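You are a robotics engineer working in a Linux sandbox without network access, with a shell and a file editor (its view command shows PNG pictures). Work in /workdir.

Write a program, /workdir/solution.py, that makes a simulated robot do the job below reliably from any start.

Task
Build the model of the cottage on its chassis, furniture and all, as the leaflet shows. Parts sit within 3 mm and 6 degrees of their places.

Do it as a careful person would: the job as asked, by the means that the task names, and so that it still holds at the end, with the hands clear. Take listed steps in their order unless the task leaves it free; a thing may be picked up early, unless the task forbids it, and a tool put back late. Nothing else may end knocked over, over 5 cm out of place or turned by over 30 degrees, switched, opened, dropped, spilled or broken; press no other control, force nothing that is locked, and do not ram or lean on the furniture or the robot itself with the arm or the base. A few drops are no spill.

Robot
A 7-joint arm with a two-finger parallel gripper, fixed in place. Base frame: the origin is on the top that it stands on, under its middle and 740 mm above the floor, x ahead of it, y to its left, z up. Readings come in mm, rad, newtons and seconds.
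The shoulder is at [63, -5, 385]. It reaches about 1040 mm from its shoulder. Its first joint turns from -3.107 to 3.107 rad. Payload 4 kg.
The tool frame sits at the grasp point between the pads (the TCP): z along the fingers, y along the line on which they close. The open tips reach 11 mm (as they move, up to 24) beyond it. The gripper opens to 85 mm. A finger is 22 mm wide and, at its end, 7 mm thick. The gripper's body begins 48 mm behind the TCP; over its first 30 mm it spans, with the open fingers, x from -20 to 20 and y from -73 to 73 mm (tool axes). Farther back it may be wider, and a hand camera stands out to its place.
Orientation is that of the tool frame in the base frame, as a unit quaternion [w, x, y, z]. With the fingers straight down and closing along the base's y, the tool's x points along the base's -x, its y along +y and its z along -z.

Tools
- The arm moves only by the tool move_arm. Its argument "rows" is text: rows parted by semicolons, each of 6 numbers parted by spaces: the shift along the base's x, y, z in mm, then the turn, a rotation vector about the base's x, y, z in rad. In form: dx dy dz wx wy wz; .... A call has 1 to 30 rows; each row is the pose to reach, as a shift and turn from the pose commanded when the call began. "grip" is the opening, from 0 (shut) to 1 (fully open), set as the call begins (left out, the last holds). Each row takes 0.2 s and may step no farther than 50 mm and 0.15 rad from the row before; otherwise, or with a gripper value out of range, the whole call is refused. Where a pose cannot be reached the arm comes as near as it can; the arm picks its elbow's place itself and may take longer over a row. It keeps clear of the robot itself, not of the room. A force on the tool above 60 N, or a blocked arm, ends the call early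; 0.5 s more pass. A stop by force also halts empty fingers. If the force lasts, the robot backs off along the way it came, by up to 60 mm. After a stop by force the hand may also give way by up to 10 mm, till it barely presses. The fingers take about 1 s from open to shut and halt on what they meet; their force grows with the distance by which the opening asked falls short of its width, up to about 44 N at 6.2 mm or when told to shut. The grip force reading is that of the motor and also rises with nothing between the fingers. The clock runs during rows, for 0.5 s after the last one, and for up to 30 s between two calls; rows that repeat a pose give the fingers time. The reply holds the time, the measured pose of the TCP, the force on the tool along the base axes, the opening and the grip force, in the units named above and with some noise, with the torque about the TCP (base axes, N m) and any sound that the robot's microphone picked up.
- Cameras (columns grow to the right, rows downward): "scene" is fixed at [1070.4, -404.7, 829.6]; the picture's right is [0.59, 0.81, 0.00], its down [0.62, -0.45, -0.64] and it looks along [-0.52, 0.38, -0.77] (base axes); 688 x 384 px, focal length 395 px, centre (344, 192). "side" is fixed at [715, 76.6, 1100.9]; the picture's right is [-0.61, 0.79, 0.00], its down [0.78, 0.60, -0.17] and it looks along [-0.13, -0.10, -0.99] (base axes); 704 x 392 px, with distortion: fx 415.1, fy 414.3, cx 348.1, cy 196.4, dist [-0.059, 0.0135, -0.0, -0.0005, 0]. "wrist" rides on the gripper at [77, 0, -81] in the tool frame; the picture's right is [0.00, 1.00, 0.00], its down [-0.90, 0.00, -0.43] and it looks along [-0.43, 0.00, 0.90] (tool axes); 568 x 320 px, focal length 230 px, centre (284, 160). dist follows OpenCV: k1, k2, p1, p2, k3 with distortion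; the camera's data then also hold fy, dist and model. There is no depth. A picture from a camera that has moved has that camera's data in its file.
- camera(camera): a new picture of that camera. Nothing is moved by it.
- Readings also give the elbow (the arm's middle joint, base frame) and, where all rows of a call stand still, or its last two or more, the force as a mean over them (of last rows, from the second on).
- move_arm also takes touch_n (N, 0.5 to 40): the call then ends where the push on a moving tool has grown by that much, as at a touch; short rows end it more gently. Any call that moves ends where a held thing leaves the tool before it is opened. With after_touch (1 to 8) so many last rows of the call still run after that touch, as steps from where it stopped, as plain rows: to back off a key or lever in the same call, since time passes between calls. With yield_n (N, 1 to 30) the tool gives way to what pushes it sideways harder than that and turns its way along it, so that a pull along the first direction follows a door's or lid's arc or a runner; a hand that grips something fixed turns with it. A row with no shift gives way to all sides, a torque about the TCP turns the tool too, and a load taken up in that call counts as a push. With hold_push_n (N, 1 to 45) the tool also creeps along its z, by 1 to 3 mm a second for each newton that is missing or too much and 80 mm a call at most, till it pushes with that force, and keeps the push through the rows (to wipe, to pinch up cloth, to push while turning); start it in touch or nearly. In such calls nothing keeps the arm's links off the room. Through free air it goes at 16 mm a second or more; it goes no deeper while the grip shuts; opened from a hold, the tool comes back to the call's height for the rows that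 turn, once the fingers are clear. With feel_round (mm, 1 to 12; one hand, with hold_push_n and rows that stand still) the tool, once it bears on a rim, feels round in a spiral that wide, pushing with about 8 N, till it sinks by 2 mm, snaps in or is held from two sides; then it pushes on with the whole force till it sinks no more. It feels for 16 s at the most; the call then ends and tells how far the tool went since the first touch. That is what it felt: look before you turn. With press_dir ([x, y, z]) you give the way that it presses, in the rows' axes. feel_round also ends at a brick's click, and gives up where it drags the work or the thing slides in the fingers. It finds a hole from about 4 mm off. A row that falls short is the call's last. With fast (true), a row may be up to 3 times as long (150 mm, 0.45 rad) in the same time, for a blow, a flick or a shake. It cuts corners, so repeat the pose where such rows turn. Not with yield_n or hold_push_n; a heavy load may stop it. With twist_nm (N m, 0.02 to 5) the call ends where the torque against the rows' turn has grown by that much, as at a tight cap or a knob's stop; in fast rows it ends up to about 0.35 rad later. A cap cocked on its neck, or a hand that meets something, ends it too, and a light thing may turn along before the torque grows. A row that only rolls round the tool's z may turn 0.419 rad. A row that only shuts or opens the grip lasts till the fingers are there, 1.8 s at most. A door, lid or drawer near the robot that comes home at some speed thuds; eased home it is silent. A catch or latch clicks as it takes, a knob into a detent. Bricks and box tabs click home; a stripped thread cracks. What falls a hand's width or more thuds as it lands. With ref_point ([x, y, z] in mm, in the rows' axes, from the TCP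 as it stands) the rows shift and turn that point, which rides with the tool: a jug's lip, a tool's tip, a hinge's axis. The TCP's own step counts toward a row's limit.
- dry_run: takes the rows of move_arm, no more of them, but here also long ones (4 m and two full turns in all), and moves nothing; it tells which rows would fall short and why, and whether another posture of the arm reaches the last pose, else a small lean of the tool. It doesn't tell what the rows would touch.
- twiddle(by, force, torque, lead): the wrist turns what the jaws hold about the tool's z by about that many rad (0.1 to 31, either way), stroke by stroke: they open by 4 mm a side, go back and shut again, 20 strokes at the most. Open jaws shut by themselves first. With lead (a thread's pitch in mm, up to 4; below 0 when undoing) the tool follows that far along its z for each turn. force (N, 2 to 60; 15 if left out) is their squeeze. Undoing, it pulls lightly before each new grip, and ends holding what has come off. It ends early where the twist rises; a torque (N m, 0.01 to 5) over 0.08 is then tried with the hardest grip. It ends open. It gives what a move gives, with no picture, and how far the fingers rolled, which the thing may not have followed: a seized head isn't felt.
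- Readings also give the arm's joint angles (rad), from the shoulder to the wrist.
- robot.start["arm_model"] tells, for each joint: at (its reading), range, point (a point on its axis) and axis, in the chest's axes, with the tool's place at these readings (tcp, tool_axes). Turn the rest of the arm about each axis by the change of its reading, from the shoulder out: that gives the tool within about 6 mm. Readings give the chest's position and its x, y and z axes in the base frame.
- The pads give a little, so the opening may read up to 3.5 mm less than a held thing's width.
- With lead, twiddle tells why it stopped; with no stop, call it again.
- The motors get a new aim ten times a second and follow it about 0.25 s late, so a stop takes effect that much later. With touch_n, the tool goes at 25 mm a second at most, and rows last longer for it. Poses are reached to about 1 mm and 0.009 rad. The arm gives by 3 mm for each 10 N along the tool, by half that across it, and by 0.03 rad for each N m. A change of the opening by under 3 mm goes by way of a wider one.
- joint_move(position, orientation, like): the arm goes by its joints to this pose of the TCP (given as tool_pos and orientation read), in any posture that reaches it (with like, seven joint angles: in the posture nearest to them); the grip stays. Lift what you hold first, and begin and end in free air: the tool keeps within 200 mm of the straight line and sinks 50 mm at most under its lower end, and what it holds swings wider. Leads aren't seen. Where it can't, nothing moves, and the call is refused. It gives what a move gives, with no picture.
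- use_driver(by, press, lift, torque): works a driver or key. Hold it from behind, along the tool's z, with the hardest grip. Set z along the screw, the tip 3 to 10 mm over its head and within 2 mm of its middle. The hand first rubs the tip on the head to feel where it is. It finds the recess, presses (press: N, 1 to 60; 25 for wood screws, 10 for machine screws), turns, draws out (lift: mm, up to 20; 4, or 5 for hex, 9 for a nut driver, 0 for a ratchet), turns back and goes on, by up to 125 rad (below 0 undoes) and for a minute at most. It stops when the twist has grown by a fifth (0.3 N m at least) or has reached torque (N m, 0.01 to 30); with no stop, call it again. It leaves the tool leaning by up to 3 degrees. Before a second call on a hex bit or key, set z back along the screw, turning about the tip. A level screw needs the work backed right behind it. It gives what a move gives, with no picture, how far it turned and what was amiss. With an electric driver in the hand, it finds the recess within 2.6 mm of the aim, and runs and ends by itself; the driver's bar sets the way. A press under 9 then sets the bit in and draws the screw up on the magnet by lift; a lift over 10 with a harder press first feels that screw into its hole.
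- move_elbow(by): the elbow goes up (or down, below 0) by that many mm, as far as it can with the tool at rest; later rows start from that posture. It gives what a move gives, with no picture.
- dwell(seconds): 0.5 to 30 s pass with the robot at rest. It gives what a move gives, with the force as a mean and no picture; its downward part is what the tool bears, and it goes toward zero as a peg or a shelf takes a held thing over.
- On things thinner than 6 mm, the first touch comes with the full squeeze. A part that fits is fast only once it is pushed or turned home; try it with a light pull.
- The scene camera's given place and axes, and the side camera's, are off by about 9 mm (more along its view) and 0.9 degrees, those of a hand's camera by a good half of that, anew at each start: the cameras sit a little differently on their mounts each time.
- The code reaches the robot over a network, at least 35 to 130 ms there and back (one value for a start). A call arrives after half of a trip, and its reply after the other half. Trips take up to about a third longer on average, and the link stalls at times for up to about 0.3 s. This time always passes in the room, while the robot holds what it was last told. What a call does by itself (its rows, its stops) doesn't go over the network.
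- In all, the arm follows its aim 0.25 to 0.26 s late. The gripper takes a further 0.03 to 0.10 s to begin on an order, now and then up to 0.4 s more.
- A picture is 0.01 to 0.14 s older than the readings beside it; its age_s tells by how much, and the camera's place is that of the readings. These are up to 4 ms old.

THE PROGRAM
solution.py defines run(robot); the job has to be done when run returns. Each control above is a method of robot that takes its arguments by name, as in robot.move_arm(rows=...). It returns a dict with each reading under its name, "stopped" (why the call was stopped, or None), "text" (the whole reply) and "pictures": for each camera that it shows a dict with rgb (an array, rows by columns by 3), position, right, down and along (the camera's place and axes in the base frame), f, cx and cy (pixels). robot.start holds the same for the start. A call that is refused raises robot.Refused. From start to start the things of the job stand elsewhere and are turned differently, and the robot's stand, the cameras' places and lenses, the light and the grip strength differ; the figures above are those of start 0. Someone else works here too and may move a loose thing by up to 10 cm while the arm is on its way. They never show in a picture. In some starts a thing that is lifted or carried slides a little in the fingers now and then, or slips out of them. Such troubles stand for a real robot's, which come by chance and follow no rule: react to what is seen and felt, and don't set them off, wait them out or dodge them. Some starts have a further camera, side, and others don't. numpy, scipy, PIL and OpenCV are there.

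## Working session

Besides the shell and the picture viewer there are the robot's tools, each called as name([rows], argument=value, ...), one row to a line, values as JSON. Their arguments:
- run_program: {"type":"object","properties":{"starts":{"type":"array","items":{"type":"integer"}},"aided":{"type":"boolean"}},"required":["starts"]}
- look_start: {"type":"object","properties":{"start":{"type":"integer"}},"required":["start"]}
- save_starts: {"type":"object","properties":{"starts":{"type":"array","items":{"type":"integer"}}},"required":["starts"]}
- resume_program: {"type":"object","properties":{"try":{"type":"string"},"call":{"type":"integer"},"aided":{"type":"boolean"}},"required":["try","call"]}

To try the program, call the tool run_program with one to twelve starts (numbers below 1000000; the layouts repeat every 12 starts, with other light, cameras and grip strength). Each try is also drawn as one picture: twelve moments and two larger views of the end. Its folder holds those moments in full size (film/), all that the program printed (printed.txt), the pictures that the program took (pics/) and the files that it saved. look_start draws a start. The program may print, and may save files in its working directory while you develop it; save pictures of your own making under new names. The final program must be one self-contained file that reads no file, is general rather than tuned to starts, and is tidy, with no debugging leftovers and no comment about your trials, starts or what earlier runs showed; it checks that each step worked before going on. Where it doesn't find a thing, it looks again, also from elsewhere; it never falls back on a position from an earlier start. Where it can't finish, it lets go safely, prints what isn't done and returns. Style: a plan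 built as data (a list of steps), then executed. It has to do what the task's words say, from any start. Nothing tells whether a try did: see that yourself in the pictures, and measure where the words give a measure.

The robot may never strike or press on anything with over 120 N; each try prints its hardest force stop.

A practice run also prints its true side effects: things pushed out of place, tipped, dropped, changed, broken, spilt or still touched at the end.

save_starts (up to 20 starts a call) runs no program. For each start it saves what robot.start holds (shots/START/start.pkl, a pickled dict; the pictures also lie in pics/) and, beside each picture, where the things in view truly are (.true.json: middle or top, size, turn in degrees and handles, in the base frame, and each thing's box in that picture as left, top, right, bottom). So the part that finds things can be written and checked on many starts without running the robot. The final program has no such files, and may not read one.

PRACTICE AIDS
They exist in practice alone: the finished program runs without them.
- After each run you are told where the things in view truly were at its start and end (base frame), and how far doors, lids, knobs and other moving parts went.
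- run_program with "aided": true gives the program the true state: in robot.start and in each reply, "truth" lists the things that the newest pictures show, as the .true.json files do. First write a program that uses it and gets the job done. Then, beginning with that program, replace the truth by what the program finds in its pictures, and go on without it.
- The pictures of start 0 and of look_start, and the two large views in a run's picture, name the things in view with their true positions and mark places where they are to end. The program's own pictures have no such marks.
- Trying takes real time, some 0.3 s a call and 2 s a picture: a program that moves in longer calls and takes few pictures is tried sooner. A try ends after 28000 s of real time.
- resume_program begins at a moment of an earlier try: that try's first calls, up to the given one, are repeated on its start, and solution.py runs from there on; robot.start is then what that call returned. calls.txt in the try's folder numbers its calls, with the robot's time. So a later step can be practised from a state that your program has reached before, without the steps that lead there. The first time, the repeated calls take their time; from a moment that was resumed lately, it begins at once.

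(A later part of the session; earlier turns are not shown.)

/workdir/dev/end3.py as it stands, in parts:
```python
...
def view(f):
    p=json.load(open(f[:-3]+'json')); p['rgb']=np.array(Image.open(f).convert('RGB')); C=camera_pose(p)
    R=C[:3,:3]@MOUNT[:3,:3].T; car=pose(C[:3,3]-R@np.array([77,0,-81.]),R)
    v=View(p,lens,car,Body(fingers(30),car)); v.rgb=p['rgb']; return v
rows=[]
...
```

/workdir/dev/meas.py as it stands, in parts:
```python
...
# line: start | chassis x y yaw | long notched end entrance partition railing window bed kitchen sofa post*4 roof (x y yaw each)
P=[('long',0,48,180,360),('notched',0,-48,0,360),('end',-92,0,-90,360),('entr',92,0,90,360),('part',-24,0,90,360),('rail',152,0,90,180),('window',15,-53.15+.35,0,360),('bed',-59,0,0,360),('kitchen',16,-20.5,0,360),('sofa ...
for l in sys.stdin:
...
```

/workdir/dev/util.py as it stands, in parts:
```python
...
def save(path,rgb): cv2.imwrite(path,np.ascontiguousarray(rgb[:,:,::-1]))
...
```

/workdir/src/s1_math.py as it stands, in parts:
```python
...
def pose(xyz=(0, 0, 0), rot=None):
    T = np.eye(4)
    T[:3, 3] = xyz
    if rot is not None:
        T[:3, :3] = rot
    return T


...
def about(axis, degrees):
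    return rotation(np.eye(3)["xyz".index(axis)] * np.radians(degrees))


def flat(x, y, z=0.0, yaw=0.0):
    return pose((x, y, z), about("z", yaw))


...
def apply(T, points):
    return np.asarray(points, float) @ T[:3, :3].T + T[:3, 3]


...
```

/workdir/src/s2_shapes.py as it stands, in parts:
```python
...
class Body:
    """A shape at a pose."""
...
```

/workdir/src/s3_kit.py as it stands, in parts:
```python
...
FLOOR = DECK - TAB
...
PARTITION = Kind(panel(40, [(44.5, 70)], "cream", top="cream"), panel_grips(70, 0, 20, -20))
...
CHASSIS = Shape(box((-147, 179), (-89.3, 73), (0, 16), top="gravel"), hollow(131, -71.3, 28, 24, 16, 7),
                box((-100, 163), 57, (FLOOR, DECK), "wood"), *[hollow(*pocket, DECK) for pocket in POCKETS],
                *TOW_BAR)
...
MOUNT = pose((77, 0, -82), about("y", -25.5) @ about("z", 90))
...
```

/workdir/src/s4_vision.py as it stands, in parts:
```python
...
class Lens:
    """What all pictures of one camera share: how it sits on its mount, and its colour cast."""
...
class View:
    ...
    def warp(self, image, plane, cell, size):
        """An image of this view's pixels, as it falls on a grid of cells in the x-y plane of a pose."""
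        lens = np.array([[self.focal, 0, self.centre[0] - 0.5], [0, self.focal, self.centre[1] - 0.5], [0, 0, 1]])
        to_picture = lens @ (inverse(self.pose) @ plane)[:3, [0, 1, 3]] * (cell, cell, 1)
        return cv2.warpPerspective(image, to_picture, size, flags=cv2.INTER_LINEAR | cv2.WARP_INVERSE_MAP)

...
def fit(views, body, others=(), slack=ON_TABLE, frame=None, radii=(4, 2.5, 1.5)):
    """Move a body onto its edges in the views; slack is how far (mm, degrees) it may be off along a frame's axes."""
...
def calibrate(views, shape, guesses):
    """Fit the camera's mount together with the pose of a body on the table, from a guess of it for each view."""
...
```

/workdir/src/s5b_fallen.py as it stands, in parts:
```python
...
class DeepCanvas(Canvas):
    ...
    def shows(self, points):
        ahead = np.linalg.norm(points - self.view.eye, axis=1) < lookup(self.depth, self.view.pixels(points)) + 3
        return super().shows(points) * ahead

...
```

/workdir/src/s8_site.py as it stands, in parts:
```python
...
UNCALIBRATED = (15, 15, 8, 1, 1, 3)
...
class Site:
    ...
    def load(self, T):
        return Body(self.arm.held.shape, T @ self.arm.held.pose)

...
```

run_program(starts=[24000,24001,24002,24003,24004,24005,24006,24007,24008,24009,24010,24011])

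```text
start 24000: the program ran to its end; ended at 1187 s after 621 calls; force stops 0; side effects: none; picture: runs/032_start24000/film.png
truly, at the start (base frame, mm): model chassis middle [465.0, -106.0, 23.0], turned 136.0 degrees; long wall middle [650.0, -383.0, 48.0], turned 144.0 degrees; notched wall middle [682.0, -338.0, 48.0], turned 144.0 degrees; end wall middle [760.0, -328.0, 48.0], turned 144.0 degrees; entrance wall middle [668.0, -260.0, 48.0], turned 144.0 degrees; partition wall middle [793.0, -283.0, 44.0], turned 144.0 degrees; porch railing middle [701.0, -216.0, 28.0], turned 144.0 degrees; outset window middle [430.0, 138.0, 19.0], turned -44.0 degrees; model bed middle [703.0, -65.0, 18.0], turned 121.0 degrees; model kitchen middle [647.0, 17.0, 18.0], turned 160.0 degrees; model sofa middle [519.0, 58.0, 17.0], turned -173.0 degrees; porch post middle [354.0, 161.0, 47.0], turned 125.0 degrees; porch post middle [318.0, 136.0, 47.0], turned 125.0 degrees; porch post middle [328.0, 197.0, 47.0], turned 125.0 degrees; porch post middle [292.0, 172.0, 47.0], turned 125.0 degrees; main roof middle [221.0, 60.0, 27.0], turned 143.0 degrees
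truly, at the end (base frame, mm): model chassis middle [465.0, -106.0, 23.0], turned 136.0 degrees; long wall middle [437.0, -156.0, 75.0], turned -44.0 degrees; notched wall middle [504.0, -88.0, 75.0], turned 136.0 degrees; end wall middle [536.0, -186.0, 75.0], turned 46.0 degrees; entrance wall middle [404.0, -58.0, 75.0], turned -134.0 degrees; partition wall middle [487.0, -139.0, 71.0], turned -134.0 degrees; porch railing middle [361.0, -16.0, 55.0], turned -134.0 degrees; outset window middle [497.0, -73.0, 95.0], turned 136.0 degrees; model bed middle [512.0, -163.0, 54.0], turned 136.0 degrees; model kitchen middle [473.0, -96.0, 54.0], turned 136.0 degrees; model sofa middle [410.0, -106.0, 53.0], turned 136.0 degrees; porch post middle [393.0, 17.0, 75.0], turned 136.0 degrees; porch post middle [423.0, -12.0, 75.0], turned 136.0 degrees; porch post middle [329.0, -50.0, 75.0], turned 46.0 degrees; porch post middle [359.0, -79.0, 75.0], turned 46.0 degrees; main roof middle [470.0, -121.0, 135.0], turned 136.0 degrees
post 1: it slipped from the fingers; trying again

start 24001: the program ran to its end; ended at 820 s after 470 calls; force stops 0; side effects: none; picture: runs/032_start24001/film.png
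truly, at the start (base frame, mm): model chassis middle [448.0, -129.0, 23.0], turned 136.0 degrees; long wall middle [627.0, -379.0, 48.0], turned 137.0 degrees; notched wall middle [664.0, -339.0, 48.0], turned 137.0 degrees; end wall middle [743.0, -337.0, 48.0], turned 137.0 degrees; entrance wall middle [660.0, -260.0, 48.0], turned 137.0 degrees; partition wall middle [781.0, -297.0, 44.0], turned 137.0 degrees; porch railing middle [697.0, -219.0, 28.0], turned 137.0 degrees; outset window middle [527.0, 101.0, 19.0], turned 68.0 degrees; model bed middle [842.0, -196.0, 18.0], turned 49.0 degrees; model kitchen middle [731.0, -112.0, 18.0], turned 86.0 degrees; model sofa middle [494.0, 148.0, 17.0], turned 69.0 degrees; porch post middle [331.0, 161.0, 47.0], turned 141.0 degrees; porch post middle [304.0, 127.0, 47.0], turned 141.0 degrees; porch post middle [297.0, 189.0, 47.0], turned 141.0 degrees; porch post middle [270.0, 155.0, 47.0], turned 141.0 degrees; main roof middle [190.0, 95.0, 27.0], turned 137.0 degrees
truly, at the end (base frame, mm): model chassis middle [448.0, -129.0, 23.0], turned 136.0 degrees; long wall middle [419.0, -180.0, 75.0], turned -44.0 degrees; notched wall middle [486.0, -111.0, 75.0], turned 136.0 degrees; end wall middle [519.0, -209.0, 75.0], turned 46.0 degrees; entrance wall middle [386.0, -81.0, 75.0], turned -134.0 degrees; partition wall middle [470.0, -162.0, 71.0], turned -134.0 degrees; porch railing middle [343.0, -39.0, 55.0], turned -134.0 degrees; outset window middle [479.0, -96.0, 95.0], turned 136.0 degrees; model bed middle [496.0, -186.0, 54.0], turned 136.0 degrees; model kitchen middle [456.0, -119.0, 54.0], turned 136.0 degrees; model sofa middle [393.0, -129.0, 53.0], turned 136.0 degrees; porch post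 middle [311.0, -73.0, 75.0], turned 136.0 degrees; porch post middle [375.0, -6.0, 75.0], turned 136.0 degrees; porch post middle [342.0, -102.0, 75.0], turned 46.0 degrees; porch post middle [405.0, -36.0, 75.0], turned 136.0 degrees; main roof middle [452.0, -144.0, 135.0], turned 137.0 degrees

start 24002: the program ran to its end; ended at 925 s after 556 calls; force stops 0; side effects: none; picture: runs/032_start24002/film.png
truly, at the start (base frame, mm): model chassis middle [435.0, -80.0, 23.0], turned 137.0 degrees; long wall middle [675.0, -372.0, 48.0], turned 130.0 degrees; notched wall middle [717.0, -336.0, 48.0], turned 130.0 degrees; end wall middle [796.0, -344.0, 48.0], turned 130.0 degrees; entrance wall middle [722.0, -257.0, 48.0], turned 130.0 degrees; partition wall middle [838.0, -309.0, 44.0], turned 130.0 degrees; porch railing middle [764.0, -222.0, 28.0], turned 130.0 degrees; outset window middle [473.0, 129.0, 19.0], turned -16.0 degrees; model bed middle [646.0, -54.0, 18.0], turned 83.0 degrees; model kitchen middle [608.0, 64.0, 18.0], turned -75.0 degrees; model sofa middle [494.0, 45.0, 17.0], turned 17.0 degrees; porch post middle [374.0, 169.0, 47.0], turned 118.0 degrees; porch post middle [335.0, 148.0, 47.0], turned 118.0 degrees; porch post middle [353.0, 208.0, 47.0], turned 118.0 degrees; porch post middle [314.0, 187.0, 47.0], turned 118.0 degrees; main roof middle [202.0, 100.0, 27.0], turned 139.0 degrees
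truly, at the end (base frame, mm): model chassis middle [435.0, -80.0, 23.0], turned 137.0 degrees; long wall middle [407.0, -132.0, 75.0], turned -43.0 degrees; notched wall middle [473.0, -62.0, 75.0], turned 137.0 degrees; end wall middle [508.0, -159.0, 75.0], turned 47.0 degrees; entrance wall middle [372.0, -34.0, 75.0], turned -133.0 degrees; partition wall middle [458.0, -113.0, 71.0], turned -133.0 degrees; porch railing middle [329.0, 7.0, 55.0], turned 47.0 degrees; outset window middle [466.0, -47.0, 95.0], turned 137.0 degrees; model bed middle [484.0, -136.0, 54.0], turned 137.0 degrees; model kitchen middle [443.0, -71.0, 54.0], turned 137.0 degrees; model sofa middle [380.0, -82.0, 53.0], turned 137.0 degrees; porch post middle [360.0, 40.0, 75.0], turned 137.0 degrees; porch post middle [391.0, 12.0, 75.0], turned 137.0 degrees; porch post middle [297.0, -28.0, 75.0], turned 47.0 degrees; porch post middle [328.0, -56.0, 75.0], turned 47.0 degrees; main roof middle [439.0, -96.0, 135.0], turned 137.0 degrees
bed: it slipped from the fingers; trying again

start 24003: the program ran to its end; ended at 862 s after 482 calls; force stops 0; side effects: none; picture: runs/032_start24003/film.png
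truly, at the start (base frame, mm): model chassis middle [307.0, -317.0, 23.0], turned 90.0 degrees; long wall middle [225.0, -639.0, 48.0], turned 92.0 degrees; notched wall middle [280.0, -637.0, 48.0], turned 92.0 degrees; end wall middle [338.0, -691.0, 48.0], turned 92.0 degrees; entrance wall middle [333.0, -577.0, 48.0], turned 92.0 degrees; partition wall middle [392.0, -689.0, 44.0], turned 92.0 degrees; porch railing middle [388.0, -575.0, 28.0], turned 92.0 degrees; outset window middle [449.0, -271.0, 19.0], turned -154.0 degrees; model bed middle [475.0, -543.0, 18.0], turned -85.0 degrees; model kitchen middle [171.0, -370.0, 18.0], turned 85.0 degrees; model sofa middle [488.0, -82.0, 17.0], turned -117.0 degrees; porch post middle [399.0, -93.0, 47.0], turned 90.0 degrees; porch post middle [355.0, -93.0, 47.0], turned 90.0 degrees; porch post middle [399.0, -49.0, 47.0], turned 90.0 degrees; porch post middle [355.0, -49.0, 47.0], turned 90.0 degrees; main roof middle [233.0, 3.0, 27.0], turned 92.0 degrees
truly, at the end (base frame, mm): model chassis middle [307.0, -317.0, 23.0], turned 90.0 degrees; long wall middle [251.0, -332.0, 75.0], turned -90.0 degrees; notched wall middle [347.0, -332.0, 75.0], turned 90.0 degrees; end wall middle [299.0, -424.0, 75.0], turned 0.0 degrees; entrance wall middle [299.0, -239.0, 75.0], turned -180.0 degrees; partition wall middle [299.0, -356.0, 71.0], turned -180.0 degrees; porch railing middle [299.0, -180.0, 55.0], turned -180.0 degrees; outset window middle [352.0, -317.0, 95.0], turned 90.0 degrees; model bed middle [299.0, -391.0, 54.0], turned 90.0 degrees; model kitchen middle [319.0, -316.0, 54.0], turned 90.0 degrees; model sofa middle [269.0, -278.0, 53.0], turned 90.0 degrees; porch post middle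 [345.0, -180.0, 75.0], turned 90.0 degrees; porch post middle [345.0, -222.0, 75.0], turned 90.0 degrees; porch post middle [253.0, -180.0, 75.0], turned 90.0 degrees; porch post middle [252.0, -222.0, 75.0], turned 0.0 degrees; main roof middle [299.0, -330.0, 135.0], turned 90.0 degrees

start 24004: the program ran to its end; ended at 1267 s after 725 calls; force stops 0; side effects: none; picture: runs/032_start24004/film.png
truly, at the start (base frame, mm): model chassis middle [298.0, 364.0, 23.0], turned 96.0 degrees; long wall middle [312.0, 44.0, 48.0], turned 95.0 degrees; notched wall middle [367.0, 49.0, 48.0], turned 95.0 degrees; end wall middle [426.0, -3.0, 48.0], turned 95.0 degrees; entrance wall middle [417.0, 111.0, 48.0], turned 95.0 degrees; partition wall middle [481.0, 2.0, 44.0], turned 95.0 degrees; porch railing middle [472.0, 115.0, 28.0], turned 95.0 degrees; outset window middle [444.0, 416.0, 19.0], turned 60.0 degrees; model bed middle [448.0, 245.0, 18.0], turned 156.0 degrees; model kitchen middle [515.0, 412.0, 18.0], turned 98.0 degrees; model sofa middle [447.0, 344.0, 17.0], turned -146.0 degrees; porch post middle [459.0, 621.0, 47.0], turned 101.0 degrees; porch post middle [416.0, 613.0, 47.0], turned 101.0 degrees; porch post middle [451.0, 664.0, 47.0], turned 101.0 degrees; porch post middle [408.0, 656.0, 47.0], turned 101.0 degrees; main roof middle [292.0, 687.0, 27.0], turned 97.0 degrees
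truly, at the end (base frame, mm): model chassis middle [298.0, 364.0, 23.0], turned 96.0 degrees; long wall middle [244.0, 343.0, 75.0], turned -84.0 degrees; notched wall middle [340.0, 353.0, 75.0], turned 96.0 degrees; end wall middle [301.0, 257.0, 75.0], turned 6.0 degrees; entrance wall middle [283.0, 440.0, 75.0], turned -174.0 degrees; partition wall middle [295.0, 324.0, 71.0], turned -174.0 degrees; porch railing middle [276.0, 499.0, 55.0], turned -174.0 degrees; outset window middle [344.0, 368.0, 95.0], turned 96.0 degrees; model bed middle [298.0, 289.0, 54.0], turned 96.0 degrees; model kitchen middle [311.0, 366.0, 54.0], turned 96.0 degrees; model sofa middle [256.0, 399.0, 53.0], turned 96.0 degrees; porch post middle [322.0, 504.0, 75.0], turned 6.0 degrees; porch post middle [326.0, 462.0, 75.0], turned 96.0 degrees; porch post middle [231.0, 495.0, 75.0], turned 96.0 degrees; porch post middle [235.0, 453.0, 75.0], turned -84.0 degrees; main roof middle [292.0, 347.0, 135.0], turned 96.0 degrees
railing: it slipped from the fingers; trying again
post 2: it slipped from the fingers; trying again
porch roof: it does not sit in its place; trying again

start 24005: the program ran to its end; ended at 933 s after 531 calls; force stops 0; side effects: none; picture: runs/032_start24005/film.png
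truly, at the start (base frame, mm): model chassis middle [318.0, 356.0, 23.0], turned 90.0 degrees; long wall middle [302.0, -24.0, 48.0], turned 114.0 degrees; notched wall middle [352.0, -1.0, 48.0], turned 114.0 degrees; end wall middle [426.0, -31.0, 48.0], turned 114.0 degrees; entrance wall middle [379.0, 73.0, 48.0], turned 114.0 degrees; partition wall middle [476.0, -8.0, 44.0], turned 114.0 degrees; porch railing middle [429.0, 96.0, 28.0], turned 114.0 degrees; outset window middle [502.0, 405.0, 19.0], turned 4.0 degrees; model bed middle [480.0, 509.0, 18.0], turned -162.0 degrees; model kitchen middle [494.0, 343.0, 18.0], turned 99.0 degrees; model sofa middle [486.0, 776.0, 17.0], turned 111.0 degrees; porch post middle [467.0, 571.0, 47.0], turned 87.0 degrees; porch post middle [423.0, 574.0, 47.0], turned 87.0 degrees; porch post middle [470.0, 615.0, 47.0], turned 87.0 degrees; porch post middle [426.0, 618.0, 47.0], turned 87.0 degrees; main roof middle [228.0, 696.0, 27.0], turned 89.0 degrees
truly, at the end (base frame, mm): model chassis middle [318.0, 356.0, 23.0], turned 90.0 degrees; long wall middle [262.0, 341.0, 75.0], turned -90.0 degrees; notched wall middle [358.0, 341.0, 75.0], turned 90.0 degrees; end wall middle [311.0, 249.0, 75.0], turned 0.0 degrees; entrance wall middle [310.0, 433.0, 75.0], turned 180.0 degrees; partition wall middle [310.0, 317.0, 71.0], turned -180.0 degrees; porch railing middle [309.0, 493.0, 55.0], turned 180.0 degrees; outset window middle [364.0, 357.0, 95.0], turned 90.0 degrees; model bed middle [310.0, 282.0, 54.0], turned 90.0 degrees; model kitchen middle [331.0, 357.0, 54.0], turned 90.0 degrees; model sofa middle [280.0, 395.0, 53.0], turned 90.0 degrees; porch post middle [356.0, 493.0, 75.0],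 turned 90.0 degrees; porch post middle [356.0, 451.0, 75.0], turned 90.0 degrees; porch post middle [264.0, 493.0, 75.0], turned 89.0 degrees; porch post middle [264.0, 451.0, 75.0], turned 0.0 degrees; main roof middle [310.0, 342.0, 135.0], turned 90.0 degrees
window: the fingers did not close on it; trying again

start 24006: the program ran to its end; ended at 882 s after 493 calls; force stops 0; side effects: none; picture: runs/032_start24006/film.png
truly, at the start (base frame, mm): model chassis middle [467.0, -92.0, 23.0], turned 146.0 degrees; long wall middle [593.0, -420.0, 48.0], turned 132.0 degrees; notched wall middle [634.0, -383.0, 48.0], turned 132.0 degrees; end wall middle [713.0, -389.0, 48.0], turned 132.0 degrees; entrance wall middle [637.0, -304.0, 48.0], turned 132.0 degrees; partition wall middle [754.0, -353.0, 44.0], turned 132.0 degrees; porch railing middle [678.0, -267.0, 28.0], turned 132.0 degrees; outset window middle [637.0, -4.0, 19.0], turned -25.0 degrees; model bed middle [444.0, 198.0, 18.0], turned -121.0 degrees; model kitchen middle [717.0, -100.0, 18.0], turned 73.0 degrees; model sofa middle [592.0, 56.0, 17.0], turned -94.0 degrees; porch post middle [378.0, 165.0, 47.0], turned 146.0 degrees; porch post middle [354.0, 128.0, 47.0], turned 146.0 degrees; porch post middle [342.0, 189.0, 47.0], turned 146.0 degrees; porch post middle [317.0, 153.0, 47.0], turned 146.0 degrees; main roof middle [218.0, 91.0, 27.0], turned 139.0 degrees
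truly, at the end (base frame, mm): model chassis middle [466.0, -94.0, 23.0], turned 146.0 degrees; long wall middle [447.0, -148.0, 75.0], turned -34.0 degrees; notched wall middle [501.0, -69.0, 75.0], turned 146.0 degrees; end wall middle [551.0, -160.0, 75.0], turned 57.0 degrees; entrance wall middle [397.0, -58.0, 75.0], turned -123.0 degrees; partition wall middle [494.0, -122.0, 71.0], turned -124.0 degrees; porch railing middle [348.0, -24.0, 55.0], turned 56.0 degrees; outset window middle [492.0, -56.0, 95.0], turned 146.0 degrees; model bed middle [523.0, -141.0, 54.0], turned 146.0 degrees; model kitchen middle [472.0, -83.0, 54.0], turned 146.0 degrees; model sofa middle [412.0, -103.0, 53.0], turned 146.0 degrees; porch post middle [322.0, -62.0, 75.0], turned 146.0 degrees; porch post middle [373.0, 14.0, 75.0], turned 146.0 degrees; porch post middle [357.0, -86.0, 75.0], turned 56.0 degrees; porch post middle [408.0, -9.0, 75.0], turned 146.0 degrees; main roof middle [474.0, -109.0, 135.0], turned 147.0 degrees

start 24007: the program ran to its end; ended at 805 s after 472 calls; force stops 0; side effects: none; picture: runs/032_start24007/film.png
truly, at the start (base frame, mm): model chassis middle [237.0, -388.0, 23.0], turned 97.0 degrees; long wall middle [190.0, -726.0, 48.0], turned 102.0 degrees; notched wall middle [244.0, -714.0, 48.0], turned 102.0 degrees; end wall middle [310.0, -758.0, 48.0], turned 102.0 degrees; entrance wall middle [285.0, -647.0, 48.0], turned 102.0 degrees; partition wall middle [363.0, -746.0, 44.0], turned 102.0 degrees; porch railing middle [339.0, -635.0, 28.0], turned 102.0 degrees; outset window middle [484.0, -201.0, 19.0], turned 102.0 degrees; model bed middle [461.0, -484.0, 18.0], turned -90.0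 degrees; model kitchen middle [409.0, -408.0, 18.0], turned 64.0 degrees; model sofa middle [410.0, -261.0, 17.0], turned -101.0 degrees; porch post middle [360.0, -176.0, 47.0], turned 83.0 degrees; porch post middle [316.0, -170.0, 47.0], turned 83.0 degrees; porch post middle [365.0, -132.0, 47.0], turned 83.0 degrees; porch post middle [322.0, -126.0, 47.0], turned 83.0 degrees; main roof middle [202.0, -35.0, 27.0], turned 86.0 degrees
truly, at the end (base frame, mm): model chassis middle [237.0, -388.0, 23.0], turned 97.0 degrees; long wall middle [183.0, -409.0, 75.0], turned -84.0 degrees; notched wall middle [278.0, -398.0, 75.0], turned 97.0 degrees; end wall middle [241.0, -495.0, 75.0], turned 7.0 degrees; entrance wall middle [220.0, -312.0, 75.0], turned -173.0 degrees; partition wall middle [233.0, -428.0, 71.0], turned -174.0 degrees; porch railing middle [214.0, -253.0, 55.0], turned -174.0 degrees; outset window middle [282.0, -382.0, 95.0], turned 97.0 degrees; model bed middle [238.0, -462.0, 54.0], turned 97.0 degrees; model kitchen middle [249.0, -385.0, 54.0], turned 97.0 degrees; model sofa middle [195.0, -354.0, 53.0], turned 97.0 degrees; porch post middle [259.0, -247.0, 75.0], turned 97.0 degrees; porch post middle [264.0, -289.0, 75.0], turned 96.0 degrees; porch post middle [168.0, -258.0, 75.0], turned 6.0 degrees; porch post middle [173.0, -300.0, 75.0], turned 7.0 degrees; main roof middle [230.0, -403.0, 135.0], turned 97.0 degrees

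start 24008: the program ran to its end; ended at 923 s after 503 calls; force stops 0; side effects: none; picture: runs/032_start24008/film.png
truly, at the start (base frame, mm): model chassis middle [235.0, -392.0, 23.0], turned 89.0 degrees; long wall middle [157.0, -715.0, 48.0], turned 80.0 degrees; notched wall middle [211.0, -725.0, 48.0], turned 80.0 degrees; end wall middle [256.0, -790.0, 48.0], turned 80.0 degrees; entrance wall middle [275.0, -678.0, 48.0], turned 80.0 degrees; partition wall middle [310.0, -799.0, 44.0], turned 80.0 degrees; porch railing middle [329.0, -687.0, 28.0], turned 80.0 degrees; outset window middle [390.0, -286.0, 19.0], turned -47.0 degrees; model bed middle [434.0, -454.0, 18.0], turned 124.0 degrees; model kitchen middle [388.0, -545.0, 18.0], turned -168.0 degrees; model sofa middle [303.0, -190.0, 17.0], turned 5.0 degrees; porch post middle [418.0, -166.0, 47.0], turned 91.0 degrees; porch post middle [374.0, -167.0, 47.0], turned 91.0 degrees; porch post middle [417.0, -122.0, 47.0], turned 91.0 degrees; porch post middle [373.0, -123.0, 47.0], turned 91.0 degrees; main roof middle [227.0, -57.0, 27.0], turned 96.0 degrees
truly, at the end (base frame, mm): model chassis middle [235.0, -392.0, 23.0], turned 89.0 degrees; long wall middle [179.0, -406.0, 75.0], turned -91.0 degrees; notched wall middle [276.0, -408.0, 75.0], turned 89.0 degrees; end wall middle [226.0, -499.0, 75.0], turned 0.0 degrees; entrance wall middle [228.0, -315.0, 75.0], turned 179.0 degrees; partition wall middle [227.0, -431.0, 71.0], turned 179.0 degrees; porch railing middle [229.0, -255.0, 55.0], turned 179.0 degrees; outset window middle [281.0, -393.0, 95.0], turned 89.0 degrees; model bed middle [227.0, -466.0, 54.0], turned 89.0 degrees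; model kitchen middle [248.0, -392.0, 54.0], turned 89.0 degrees; model sofa middle [198.0, -353.0, 53.0], turned 89.0 degrees; porch post middle [275.0, -256.0, 75.0], turned 89.0 degrees; porch post middle [275.0, -298.0, 75.0], turned 89.0 degrees; porch post middle [183.0, -255.0, 75.0], turned 89.0 degrees; porch post middle [183.0, -296.0, 75.0], turned -1.0 degrees; main roof middle [228.0, -407.0, 135.0], turned 89.0 degrees

start 24009: the program ran to its end; ended at 917 s after 508 calls; force stops 0; side effects: none; picture: runs/032_start24009/film.png
truly, at the start (base frame, mm): model chassis middle [218.0, -367.0, 23.0], turned 93.0 degrees; long wall middle [170.0, -713.0, 48.0], turned 100.0 degrees; notched wall middle [225.0, -703.0, 48.0], turned 100.0 degrees; end wall middle [289.0, -750.0, 48.0], turned 100.0 degrees; entrance wall middle [269.0, -638.0, 48.0], turned 100.0 degrees; partition wall middle [343.0, -741.0, 44.0], turned 100.0 degrees; porch railing middle [323.0, -628.0, 28.0], turned 100.0 degrees; outset window middle [368.0, -368.0, 19.0], turned -71.0 degrees; model bed middle [362.0, -445.0, 18.0], turned -174.0 degrees; model kitchen middle [437.0, -706.0, 18.0], turned -1.0 degrees; model sofa middle [438.0, -410.0, 17.0], turned -31.0 degrees; porch post middle [404.0, -189.0, 47.0], turned 108.0 degrees; porch post middle [362.0, -203.0, 47.0], turned 108.0 degrees; porch post middle [391.0, -147.0, 47.0], turned 108.0 degrees; porch post middle [349.0, -161.0, 47.0], turned 108.0 degrees; main roof middle [202.0, -34.0, 27.0], turned 81.0 degrees
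truly, at the end (base frame, mm): model chassis middle [216.0, -367.0, 23.0], turned 93.0 degrees; long wall middle [161.0, -385.0, 75.0], turned -87.0 degrees; notched wall middle [257.0, -379.0, 75.0], turned 93.0 degrees; end wall middle [214.0, -475.0, 75.0], turned 3.0 degrees; entrance wall middle [204.0, -291.0, 75.0], turned -177.0 degrees; partition wall middle [210.0, -406.0, 71.0], turned -177.0 degrees; porch railing middle [200.0, -231.0, 55.0], turned -177.0 degrees; outset window middle [262.0, -364.0, 95.0], turned 93.0 degrees; model bed middle [213.0, -441.0, 54.0], turned 93.0 degrees; model kitchen middle [229.0, -365.0, 54.0], turned 93.0 degrees; model sofa middle [176.0, -330.0, 53.0], turned 93.0 degrees; porch post middle [246.0, -228.0, 75.0], turned 93.0 degrees; porch post middle [249.0, -270.0, 75.0], turned 93.0 degrees; porch post middle [154.0, -233.0, 75.0], turned 93.0 degrees; porch post middle [157.0, -276.0, 75.0], turned 94.0 degrees; main roof middle [210.0, -382.0, 135.0], turned 94.0 degrees

start 24010: the program ran to its end; ended at 1273 s after 699 calls; force stops 0; side effects: none; picture: runs/032_start24010/film.png
truly, at the start (base frame, mm): model chassis middle [267.0, -322.0, 23.0], turned 87.0 degrees; long wall middle [219.0, -637.0, 48.0], turned 85.0 degrees; notched wall middle [273.0, -641.0, 48.0], turned 85.0 degrees; end wall middle [324.0, -703.0, 48.0], turned 85.0 degrees; entrance wall middle [333.0, -589.0, 48.0], turned 85.0 degrees; partition wall middle [379.0, -707.0, 44.0], turned 85.0 degrees; porch railing middle [388.0, -593.0, 28.0], turned 85.0 degrees; outset window middle [430.0, -483.0, 19.0], turned 180.0 degrees; model bed middle [482.0, -735.0, 18.0], turned -169.0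 degrees; model kitchen middle [486.0, -176.0, 18.0], turned -172.0 degrees; model sofa middle [518.0, -311.0, 17.0], turned -73.0 degrees; porch post middle [474.0, -98.0, 47.0], turned 83.0 degrees; porch post middle [431.0, -93.0, 47.0], turned 83.0 degrees; porch post middle [479.0, -54.0, 47.0], turned 83.0 degrees; porch post middle [436.0, -49.0, 47.0], turned 83.0 degrees; main roof middle [227.0, -1.0, 27.0], turned 118.0 degrees
truly, at the end (base frame, mm): model chassis middle [266.0, -322.0, 23.0], turned 87.0 degrees; long wall middle [209.0, -334.0, 75.0], turned -93.0 degrees; notched wall middle [306.0, -340.0, 75.0], turned 87.0 degrees; end wall middle [252.0, -429.0, 75.0], turned -3.0 degrees; entrance wall middle [262.0, -245.0, 75.0], turned 177.0 degrees; partition wall middle [256.0, -361.0, 71.0], turned -3.0 degrees; porch railing middle [266.0, -185.0, 55.0], turned 177.0 degrees; outset window middle [312.0, -325.0, 95.0], turned 87.0 degrees; model bed middle [254.0, -396.0, 54.0], turned 87.0 degrees; model kitchen middle [279.0, -322.0, 54.0], turned 87.0 degrees; model sofa middle [230.0, -281.0, 53.0], turned 87.0 degrees; porch post middle [311.0, -188.0, 75.0], turned 87.0 degrees; porch post middle [309.0, -229.0, 75.0], turned 86.0 degrees; porch post middle [220.0, -183.0, 75.0], turned -3.0 degrees; porch post middle [217.0, -225.0, 75.0], turned -3.0 degrees; main roof middle [258.0, -337.0, 135.0], turned 87.0 degrees
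partition: it slipped from the fingers; trying again

start 24011: the program ran to its end; ended at 836 s after 490 calls; force stops 0; side effects: none; picture: runs/032_start24011/film.png
truly, at the start (base frame, mm): model chassis middle [312.0, -345.0, 23.0], turned 90.0 degrees; long wall middle [252.0, -636.0, 48.0], turned 83.0 degrees; notched wall middle [307.0, -643.0, 48.0], turned 83.0 degrees; end wall middle [354.0, -706.0, 48.0], turned 83.0 degrees; entrance wall middle [369.0, -593.0, 48.0], turned 83.0 degrees; partition wall middle [409.0, -713.0, 44.0], turned 83.0 degrees; porch railing middle [423.0, -600.0, 28.0], turned 83.0 degrees; outset window middle [183.0, -217.0, 19.0], turned -152.0 degrees; model bed middle [456.0, -464.0, 18.0], turned 112.0 degrees; model kitchen middle [474.0, -315.0, 18.0], turned 38.0 degrees; model sofa middle [471.0, -202.0, 17.0], turned 41.0 degrees; porch post middle [418.0, -71.0, 47.0], turned 73.0 degrees; porch post middle [376.0, -58.0, 47.0], turned 73.0 degrees; porch post middle [431.0, -29.0, 47.0], turned 73.0 degrees; porch post middle [389.0, -16.0, 47.0], turned 73.0 degrees; main roof middle [238.0, -51.0, 27.0], turned 80.0 degrees
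truly, at the end (base frame, mm): model chassis middle [312.0, -345.0, 23.0], turned 90.0 degrees; long wall middle [256.0, -360.0, 75.0], turned -90.0 degrees; notched wall middle [352.0, -360.0, 75.0], turned 90.0 degrees; end wall middle [304.0, -452.0, 75.0], turned 0.0 degrees; entrance wall middle [304.0, -268.0, 75.0], turned -180.0 degrees; partition wall middle [304.0, -384.0, 71.0], turned -180.0 degrees; porch railing middle [304.0, -208.0, 55.0], turned 0.0 degrees; outset window middle [358.0, -344.0, 95.0], turned 90.0 degrees; model bed middle [304.0, -419.0, 54.0], turned 90.0 degrees; model kitchen middle [324.0, -344.0, 54.0], turned 91.0 degrees; model sofa middle [274.0, -306.0, 53.0], turned 91.0 degrees; porch post middle [350.0, -208.0, 75.0], turned 90.0 degrees; porch post middle [350.0, -250.0, 75.0], turned 90.0 degrees; porch post middle [258.0, -208.0, 75.0], turned 0.0 degrees; porch post middle [258.0, -250.0, 75.0], turned 0.0 degrees; main roof middle [304.0, -360.0, 135.0], turned 90.0 degrees
```

```bash
cd /workdir; python - <<'E'
import json,glob
f=sorted(glob.glob('/workdir/shots/*/pics/*.true.json'))[0]
t=json.load(open(f)); t=t if isinstance(t,list) else t.get('things',t)
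for x in t:
    if any(k in json.dumps(x) for k in ('partition','railing')): print(json.dumps(x)[:600])
E
cat > /tmp/t.py <<'E'
exec(open('/workdir/dev/end3.py').read().split('rows=[]')[0])
def faces(run,T,shape,lo,hi,H,others=(),n=3):
    global lens
    fs=sorted(glob.glob(f'/workdir/runs/{run}/pics/*_wrist.png'),key=lambda f:int(f.split('/')[-1].split('_')[0])); lens=Lens(MOUNT)
    vs=[view(f) for f in fs[:7]]; ft=[fit([w],Body(CHASSIS,H),slack=UNCALIBRATED,radii=(8,5,3,2)) for w in vs]
    g=[(w,f.pose) for w,f in zip(vs,ft) if f.share>.6]; calibrate([a for a,_ in g],CHASSIS,[b for _,b in g])
    vs=[view(f) for f in fs[lo:hi]]; rows=[]
    for side in (-1,1):
        c=apply(T,(0,3*side,40))
        def q(v):
            w=v.eye-c; d=np.linalg.norm(w); return (w@T[:3,1]*side/d)/d*v.shows(apply(T,shape.corners)).mean()**3
        row=[]
        for v in sorted(vs,key=q)[::-1][:n]:
            plane=T@pose((-55,3*side,80),about('x',-90)); row.append(v.warp(v.rgb,plane,.5,(220,180)))
        rows.append(np.hstack(row))
    return np.hstack(rows)
out=[]
for run,(x,y,a),(px,py,pa) in (('032_start24010',(267,-322,87),(379,-707,85)),('032_start24005',(318,356,90),(476,-8,114)),('030_start220',(298,364,96),(481,2,95))):
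    H=flat(x,y,0,a)@flat(-15,8)
    out.append(faces(run,flat(px,py,8,pa),PARTITION.shape,0,52,H))
for run,(x,y,a) in (('030_start221',(318,356,90)),('030_start227',(312,-345,90))):
    H=flat(x,y,0,a)@flat(-15,8); out.append(faces(run,H@flat(-24,0,FLOOR,90),PARTITION.shape,55,90,H))
Image.fromarray(np.vstack(out)).save('/tmp/a.png')
E
python /tmp/t.py
```

```text
{"name": "partition wall", "centre": [793.0, -283.0, 44.0], "size": [89.0, 6.0, 70.0], "yaw": 144.0, "tilt": 0, "foot_top_z": [9.0, 79.0], "box": [305, 299, 312, 354]}
{"name": "porch railing", "centre": [701.0, -216.0, 28.0], "size": [78.0, 6.0, 38.0], "yaw": 144.0, "tilt": 0, "foot_top_z": [9.0, 47.0], "box": [309, 260, 314, 297]}
```

View /tmp/a.png

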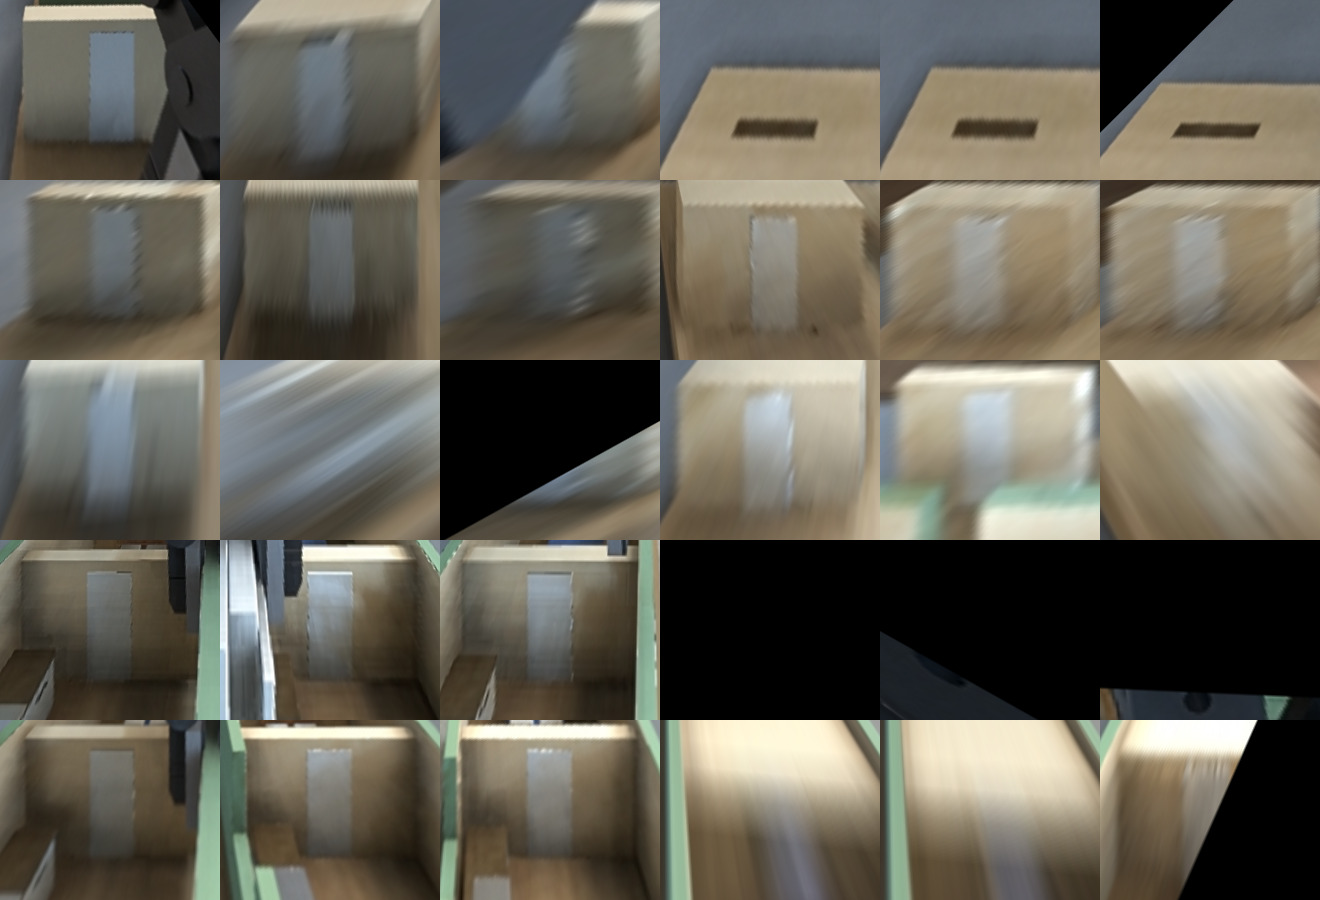

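```bash
cd /workdir && sed -i "s/('part',-24,0,90,360)/('part',-24,0,90,180)/" dev/meas.py && python dev/meas.py <<'E'
24000 465 -106 136|437 -156 -44,504 -88 136,536 -186 46,404 -58 -134,487 -139 -134,361 -16 -134,497 -73 136,512 -163 136,473 -96 136,410 -106 136,393 17 136,423 -12 136,329 -50 46,359 -79 46,470 -121 136
24001 448 -129 136|419 -180 -44,486 -111 136,519 -209 46,386 -81 -134,470 -162 -134,343 -39 -134,479 -96 136,496 -186 136,456 -119 136,393 -129 136,311 -73 136,375 -6 136,342 -102 46,405 -36 136,452 -144 137
24002 435 -80 137|407 -132 -43,473 -62 137,508 -159 47,372 -34 -133,458 -113 -133,329 7 47,466 -47 137,484 -136 137,443 -71 137,380 -82 137,360 40 137,391 12 137,297 -28 47,328 -56 47,439 -96 137
24003 307 -317 90|251 -332 -90,347 -332 90,299 -424 0,299 -239 -180,299 -356 -180,299 -180 -180,352 -317 90,299 -391 90,319 -316 90,269 -278 90,345 -180 90,345 -222 90,253 -180 90,252 -222 0,299 -330 90
24004 298 364 96|244 343 -84,340 353 96,301 257 6,283 440 -174,295 324 -174,276 499 -174,344 368 96,298 289 96,311 366 96,256 399 96,322 504 6,326 462 96,231 495 96,235 453 -84,292 347 96
24005 318 356 90|262 341 -90,358 341 90,311 249 0,310 433 180,310 317 -180,309 493 180,364 357 90,310 282 90,331 357 90,280 395 90,356 493 90,356 451 90,264 493 89,264 451 0,310 342 90
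24006 466 -94 146|447 -148 -34,501 -69 146,551 -160 57,397 -58 -123,494 -122 -124,348 -24 56,492 -56 146,523 -141 146,472 -83 146,412 -103 146,322 -62 146,373 14 146,357 -86 56,408 -9 146,474 -109 147
24007 237 -388 97|183 -409 -84,278 -398 97,241 -495 7,220 -312 -173,233 -428 -174,214 -253 -174,282 -382 97,238 -462 97,249 -385 97,195 -354 97,259 -247 97,264 -289 96,168 -258 6,173 -300 7,230 -403 97
24008 235 -392 89|179 -406 -91,276 -408 89,226 -499 0,228 -315 179,227 -431 179,229 -255 179,281 -393 89,227 -466 89,248 -392 89,198 -353 89,275 -256 89,275 -298 89,183 -255 89,183 -296 -1,228 -407 89
24009 216 -367 93|161 -385 -87,257 -379 93,214 -475 3,204 -291 -177,210 -406 -177,200 -231 -177,262 -364 93,213 -441 93,229 -365 93,176 -330 93,246 -228 93,249 -270 93,154 -233 93,157 -276 94,210 -382 94
24010 266 -322 87|209 -334 -93,306 -340 87,252 -429 -3,262 -245 177,256 -361 -3,266 -185 177,312 -325 87,254 -396 87,279 -322 87,230 -281 87,311 -188 87,309 -229 86,220 -183 -3,217 -225 -3,258 -337 87
24011 312 -345 90|256 -360 -90,352 -360 90,304 -452 0,304 -268 -180,304 -384 -180,304 -208 0,358 -344 90,304 -419 90,324 -344 91,274 -306 91,350 -208 90,350 -250 90,258 -208 0,258 -250 0,304 -360 90
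E
python dev/end3.py <<'E'
24000 465 -106 136
24001 448 -129 136
24002 435 -80 137
24003 307 -317 90
24004 298 364 96
24005 318 356 90
24006 466 -94 146
24007 237 -388 97
24008 235 -392 89
24009 216 -367 93
24010 266 -322 87
24011 312 -345 90
E
cat runs/03[012]_start*/printed.txt | sed 's/^[^:]*: //' | sort | uniq -c; grep -l slipped runs/03[012]_start*/printed.txt | wc -l; cmp solution.py runs/032_start24011/solution.py && echo same; grep -c "trace\|truth\|open(\|# dev" solution.py
```

```text
24000 15 worst 1.2 mm (roof), 0 deg; roof 1.2 window 1.2
24001 15 worst 1.7 mm (roof), 1 deg; roof 1.7 window 0.7
24002 15 worst 1.6 mm (roof), 0 deg; roof 1.6 window 0.7
24003 15 worst 2.0 mm (roof), 0 deg; roof 2.0 window 0.2
24004 15 worst 1.5 mm (window), 0 deg; roof 1.3 window 1.5
24005 15 worst 1.5 mm (window), 1 deg; roof 1.0 window 1.5
24006 15 worst 1.3 mm (window), 1 deg; roof 0.0 window 1.3
24007 15 worst 1.1 mm (roof), 1 deg; roof 1.1 window 1.0
24008 15 worst 1.3 mm (notched), 1 deg; roof 1.2 window 1.3
24009 15 worst 1.3 mm (window), 1 deg; roof 1.2 window 1.3
24010 15 worst 1.4 mm (window), 1 deg; roof 0.9 window 1.4
24011 15 worst 1.6 mm (window), 1 deg; roof 0.0 window 1.6
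24000 porch roof [0.5 0.5 0.8] 0.3° (0.71) | steps [ 0.1  1.3 -0.3] 0.8° (0.70) | chimney [ 0.1 -0.5  0.6] 0.7° (0.74)
24001 porch roof [ 0.4 -0.1  1.1] 1.0° (0.77) | steps [0.1 0.3 0.3] 1.5° (0.68) | chimney [1.1 0.  1.1] 1.8° (0.70)
24002 porch roof [-0.7 -0.3  1.9] 2.0° (0.73) | steps [-0.1  0.2  0.7] 0.5° (0.61) | chimney [ 0.8 -0.9  2.3] 1.2° (0.64)
24003 porch roof [-0.8 -0.4  1.3] 1.1° (0.52) | steps [0.5 0.5 0.6] 0.3° (0.61) | chimney [1.4 0.5 0.7] 0.9° (0.73)
24004 porch roof [ 0.5 -1.1  1.7] 2.0° (0.63) | steps [ 0.7 -0.2 -0.3] 1.8° (0.75) | chimney [-0.1 -0.2  1.3] 1.0° (0.53)
24005 porch roof [-0.1 -0.1  0.3] 0.8° (0.68) | steps [-0.1  0.2  0.9] 1.6° (0.54) | chimney [ 0.5 -0.1  0.6] 1.0° (0.72)
24006 porch roof [-0.9 -0.8  1.8] 1.6° (0.63) | steps [ 0.  -0.3  1. ] 1.3° (0.68) | chimney [ 0.5 -0.6  2.5] 1.3° (0.65)
24007 porch roof [-0.6 -0.6  1. ] 2.1° (0.63) | steps [-0.4 -0.5  0.6] 1.1° (0.64) | chimney [0.5 0.7 1.2] 1.6° (0.66)
24008 porch roof [-0.6 -0.8  0.4] 1.1° (0.56) | steps [ 0.4 -0.1  1.1] 0.2° (0.47) | chimney [ 0.2 -1.   0.8] 0.3° (0.63)
24009 porch roof [-0.  -0.5  0.1] 1.4° (0.55) | steps [ 0.3 -0.4  1.4] 1.1° (0.62) | chimney [ 0.2 -0.6  1.1] 1.1° (0.67)
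24010 porch roof [-0.3 -0.2  1.6] 1.5° (0.67) | steps [-0.  -0.1  1.1] 1.4° (0.62) | chimney [ 0.4 -0.8  0.5] 1.1° (0.65)
24011 porch roof [-0.1  0.4  0.9] 1.8° (0.69) | steps [-0.2 -0.2  1.3] 0.8° (0.74) | chimney [-0.4 -0.4  2. ] 0.8° (0.68)
      2 it does not go into its place; trying again
      2 it does not sit in its place; trying again
     11 it slipped from the fingers; trying again
      7 the fingers did not close on it; trying again
8
same
0
```

View /tmp/a.png

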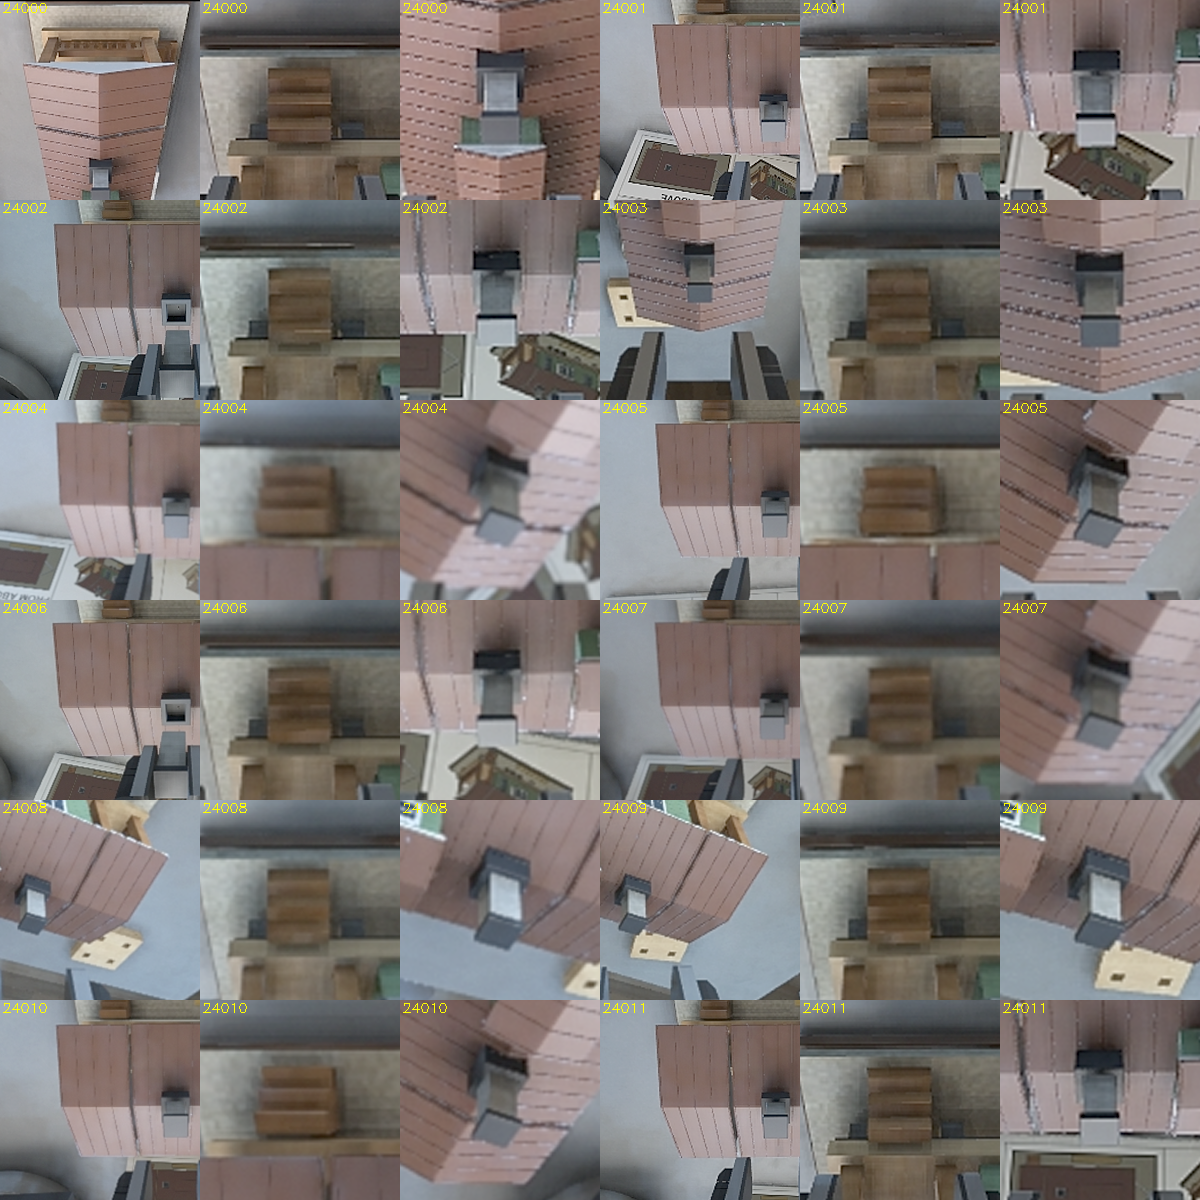

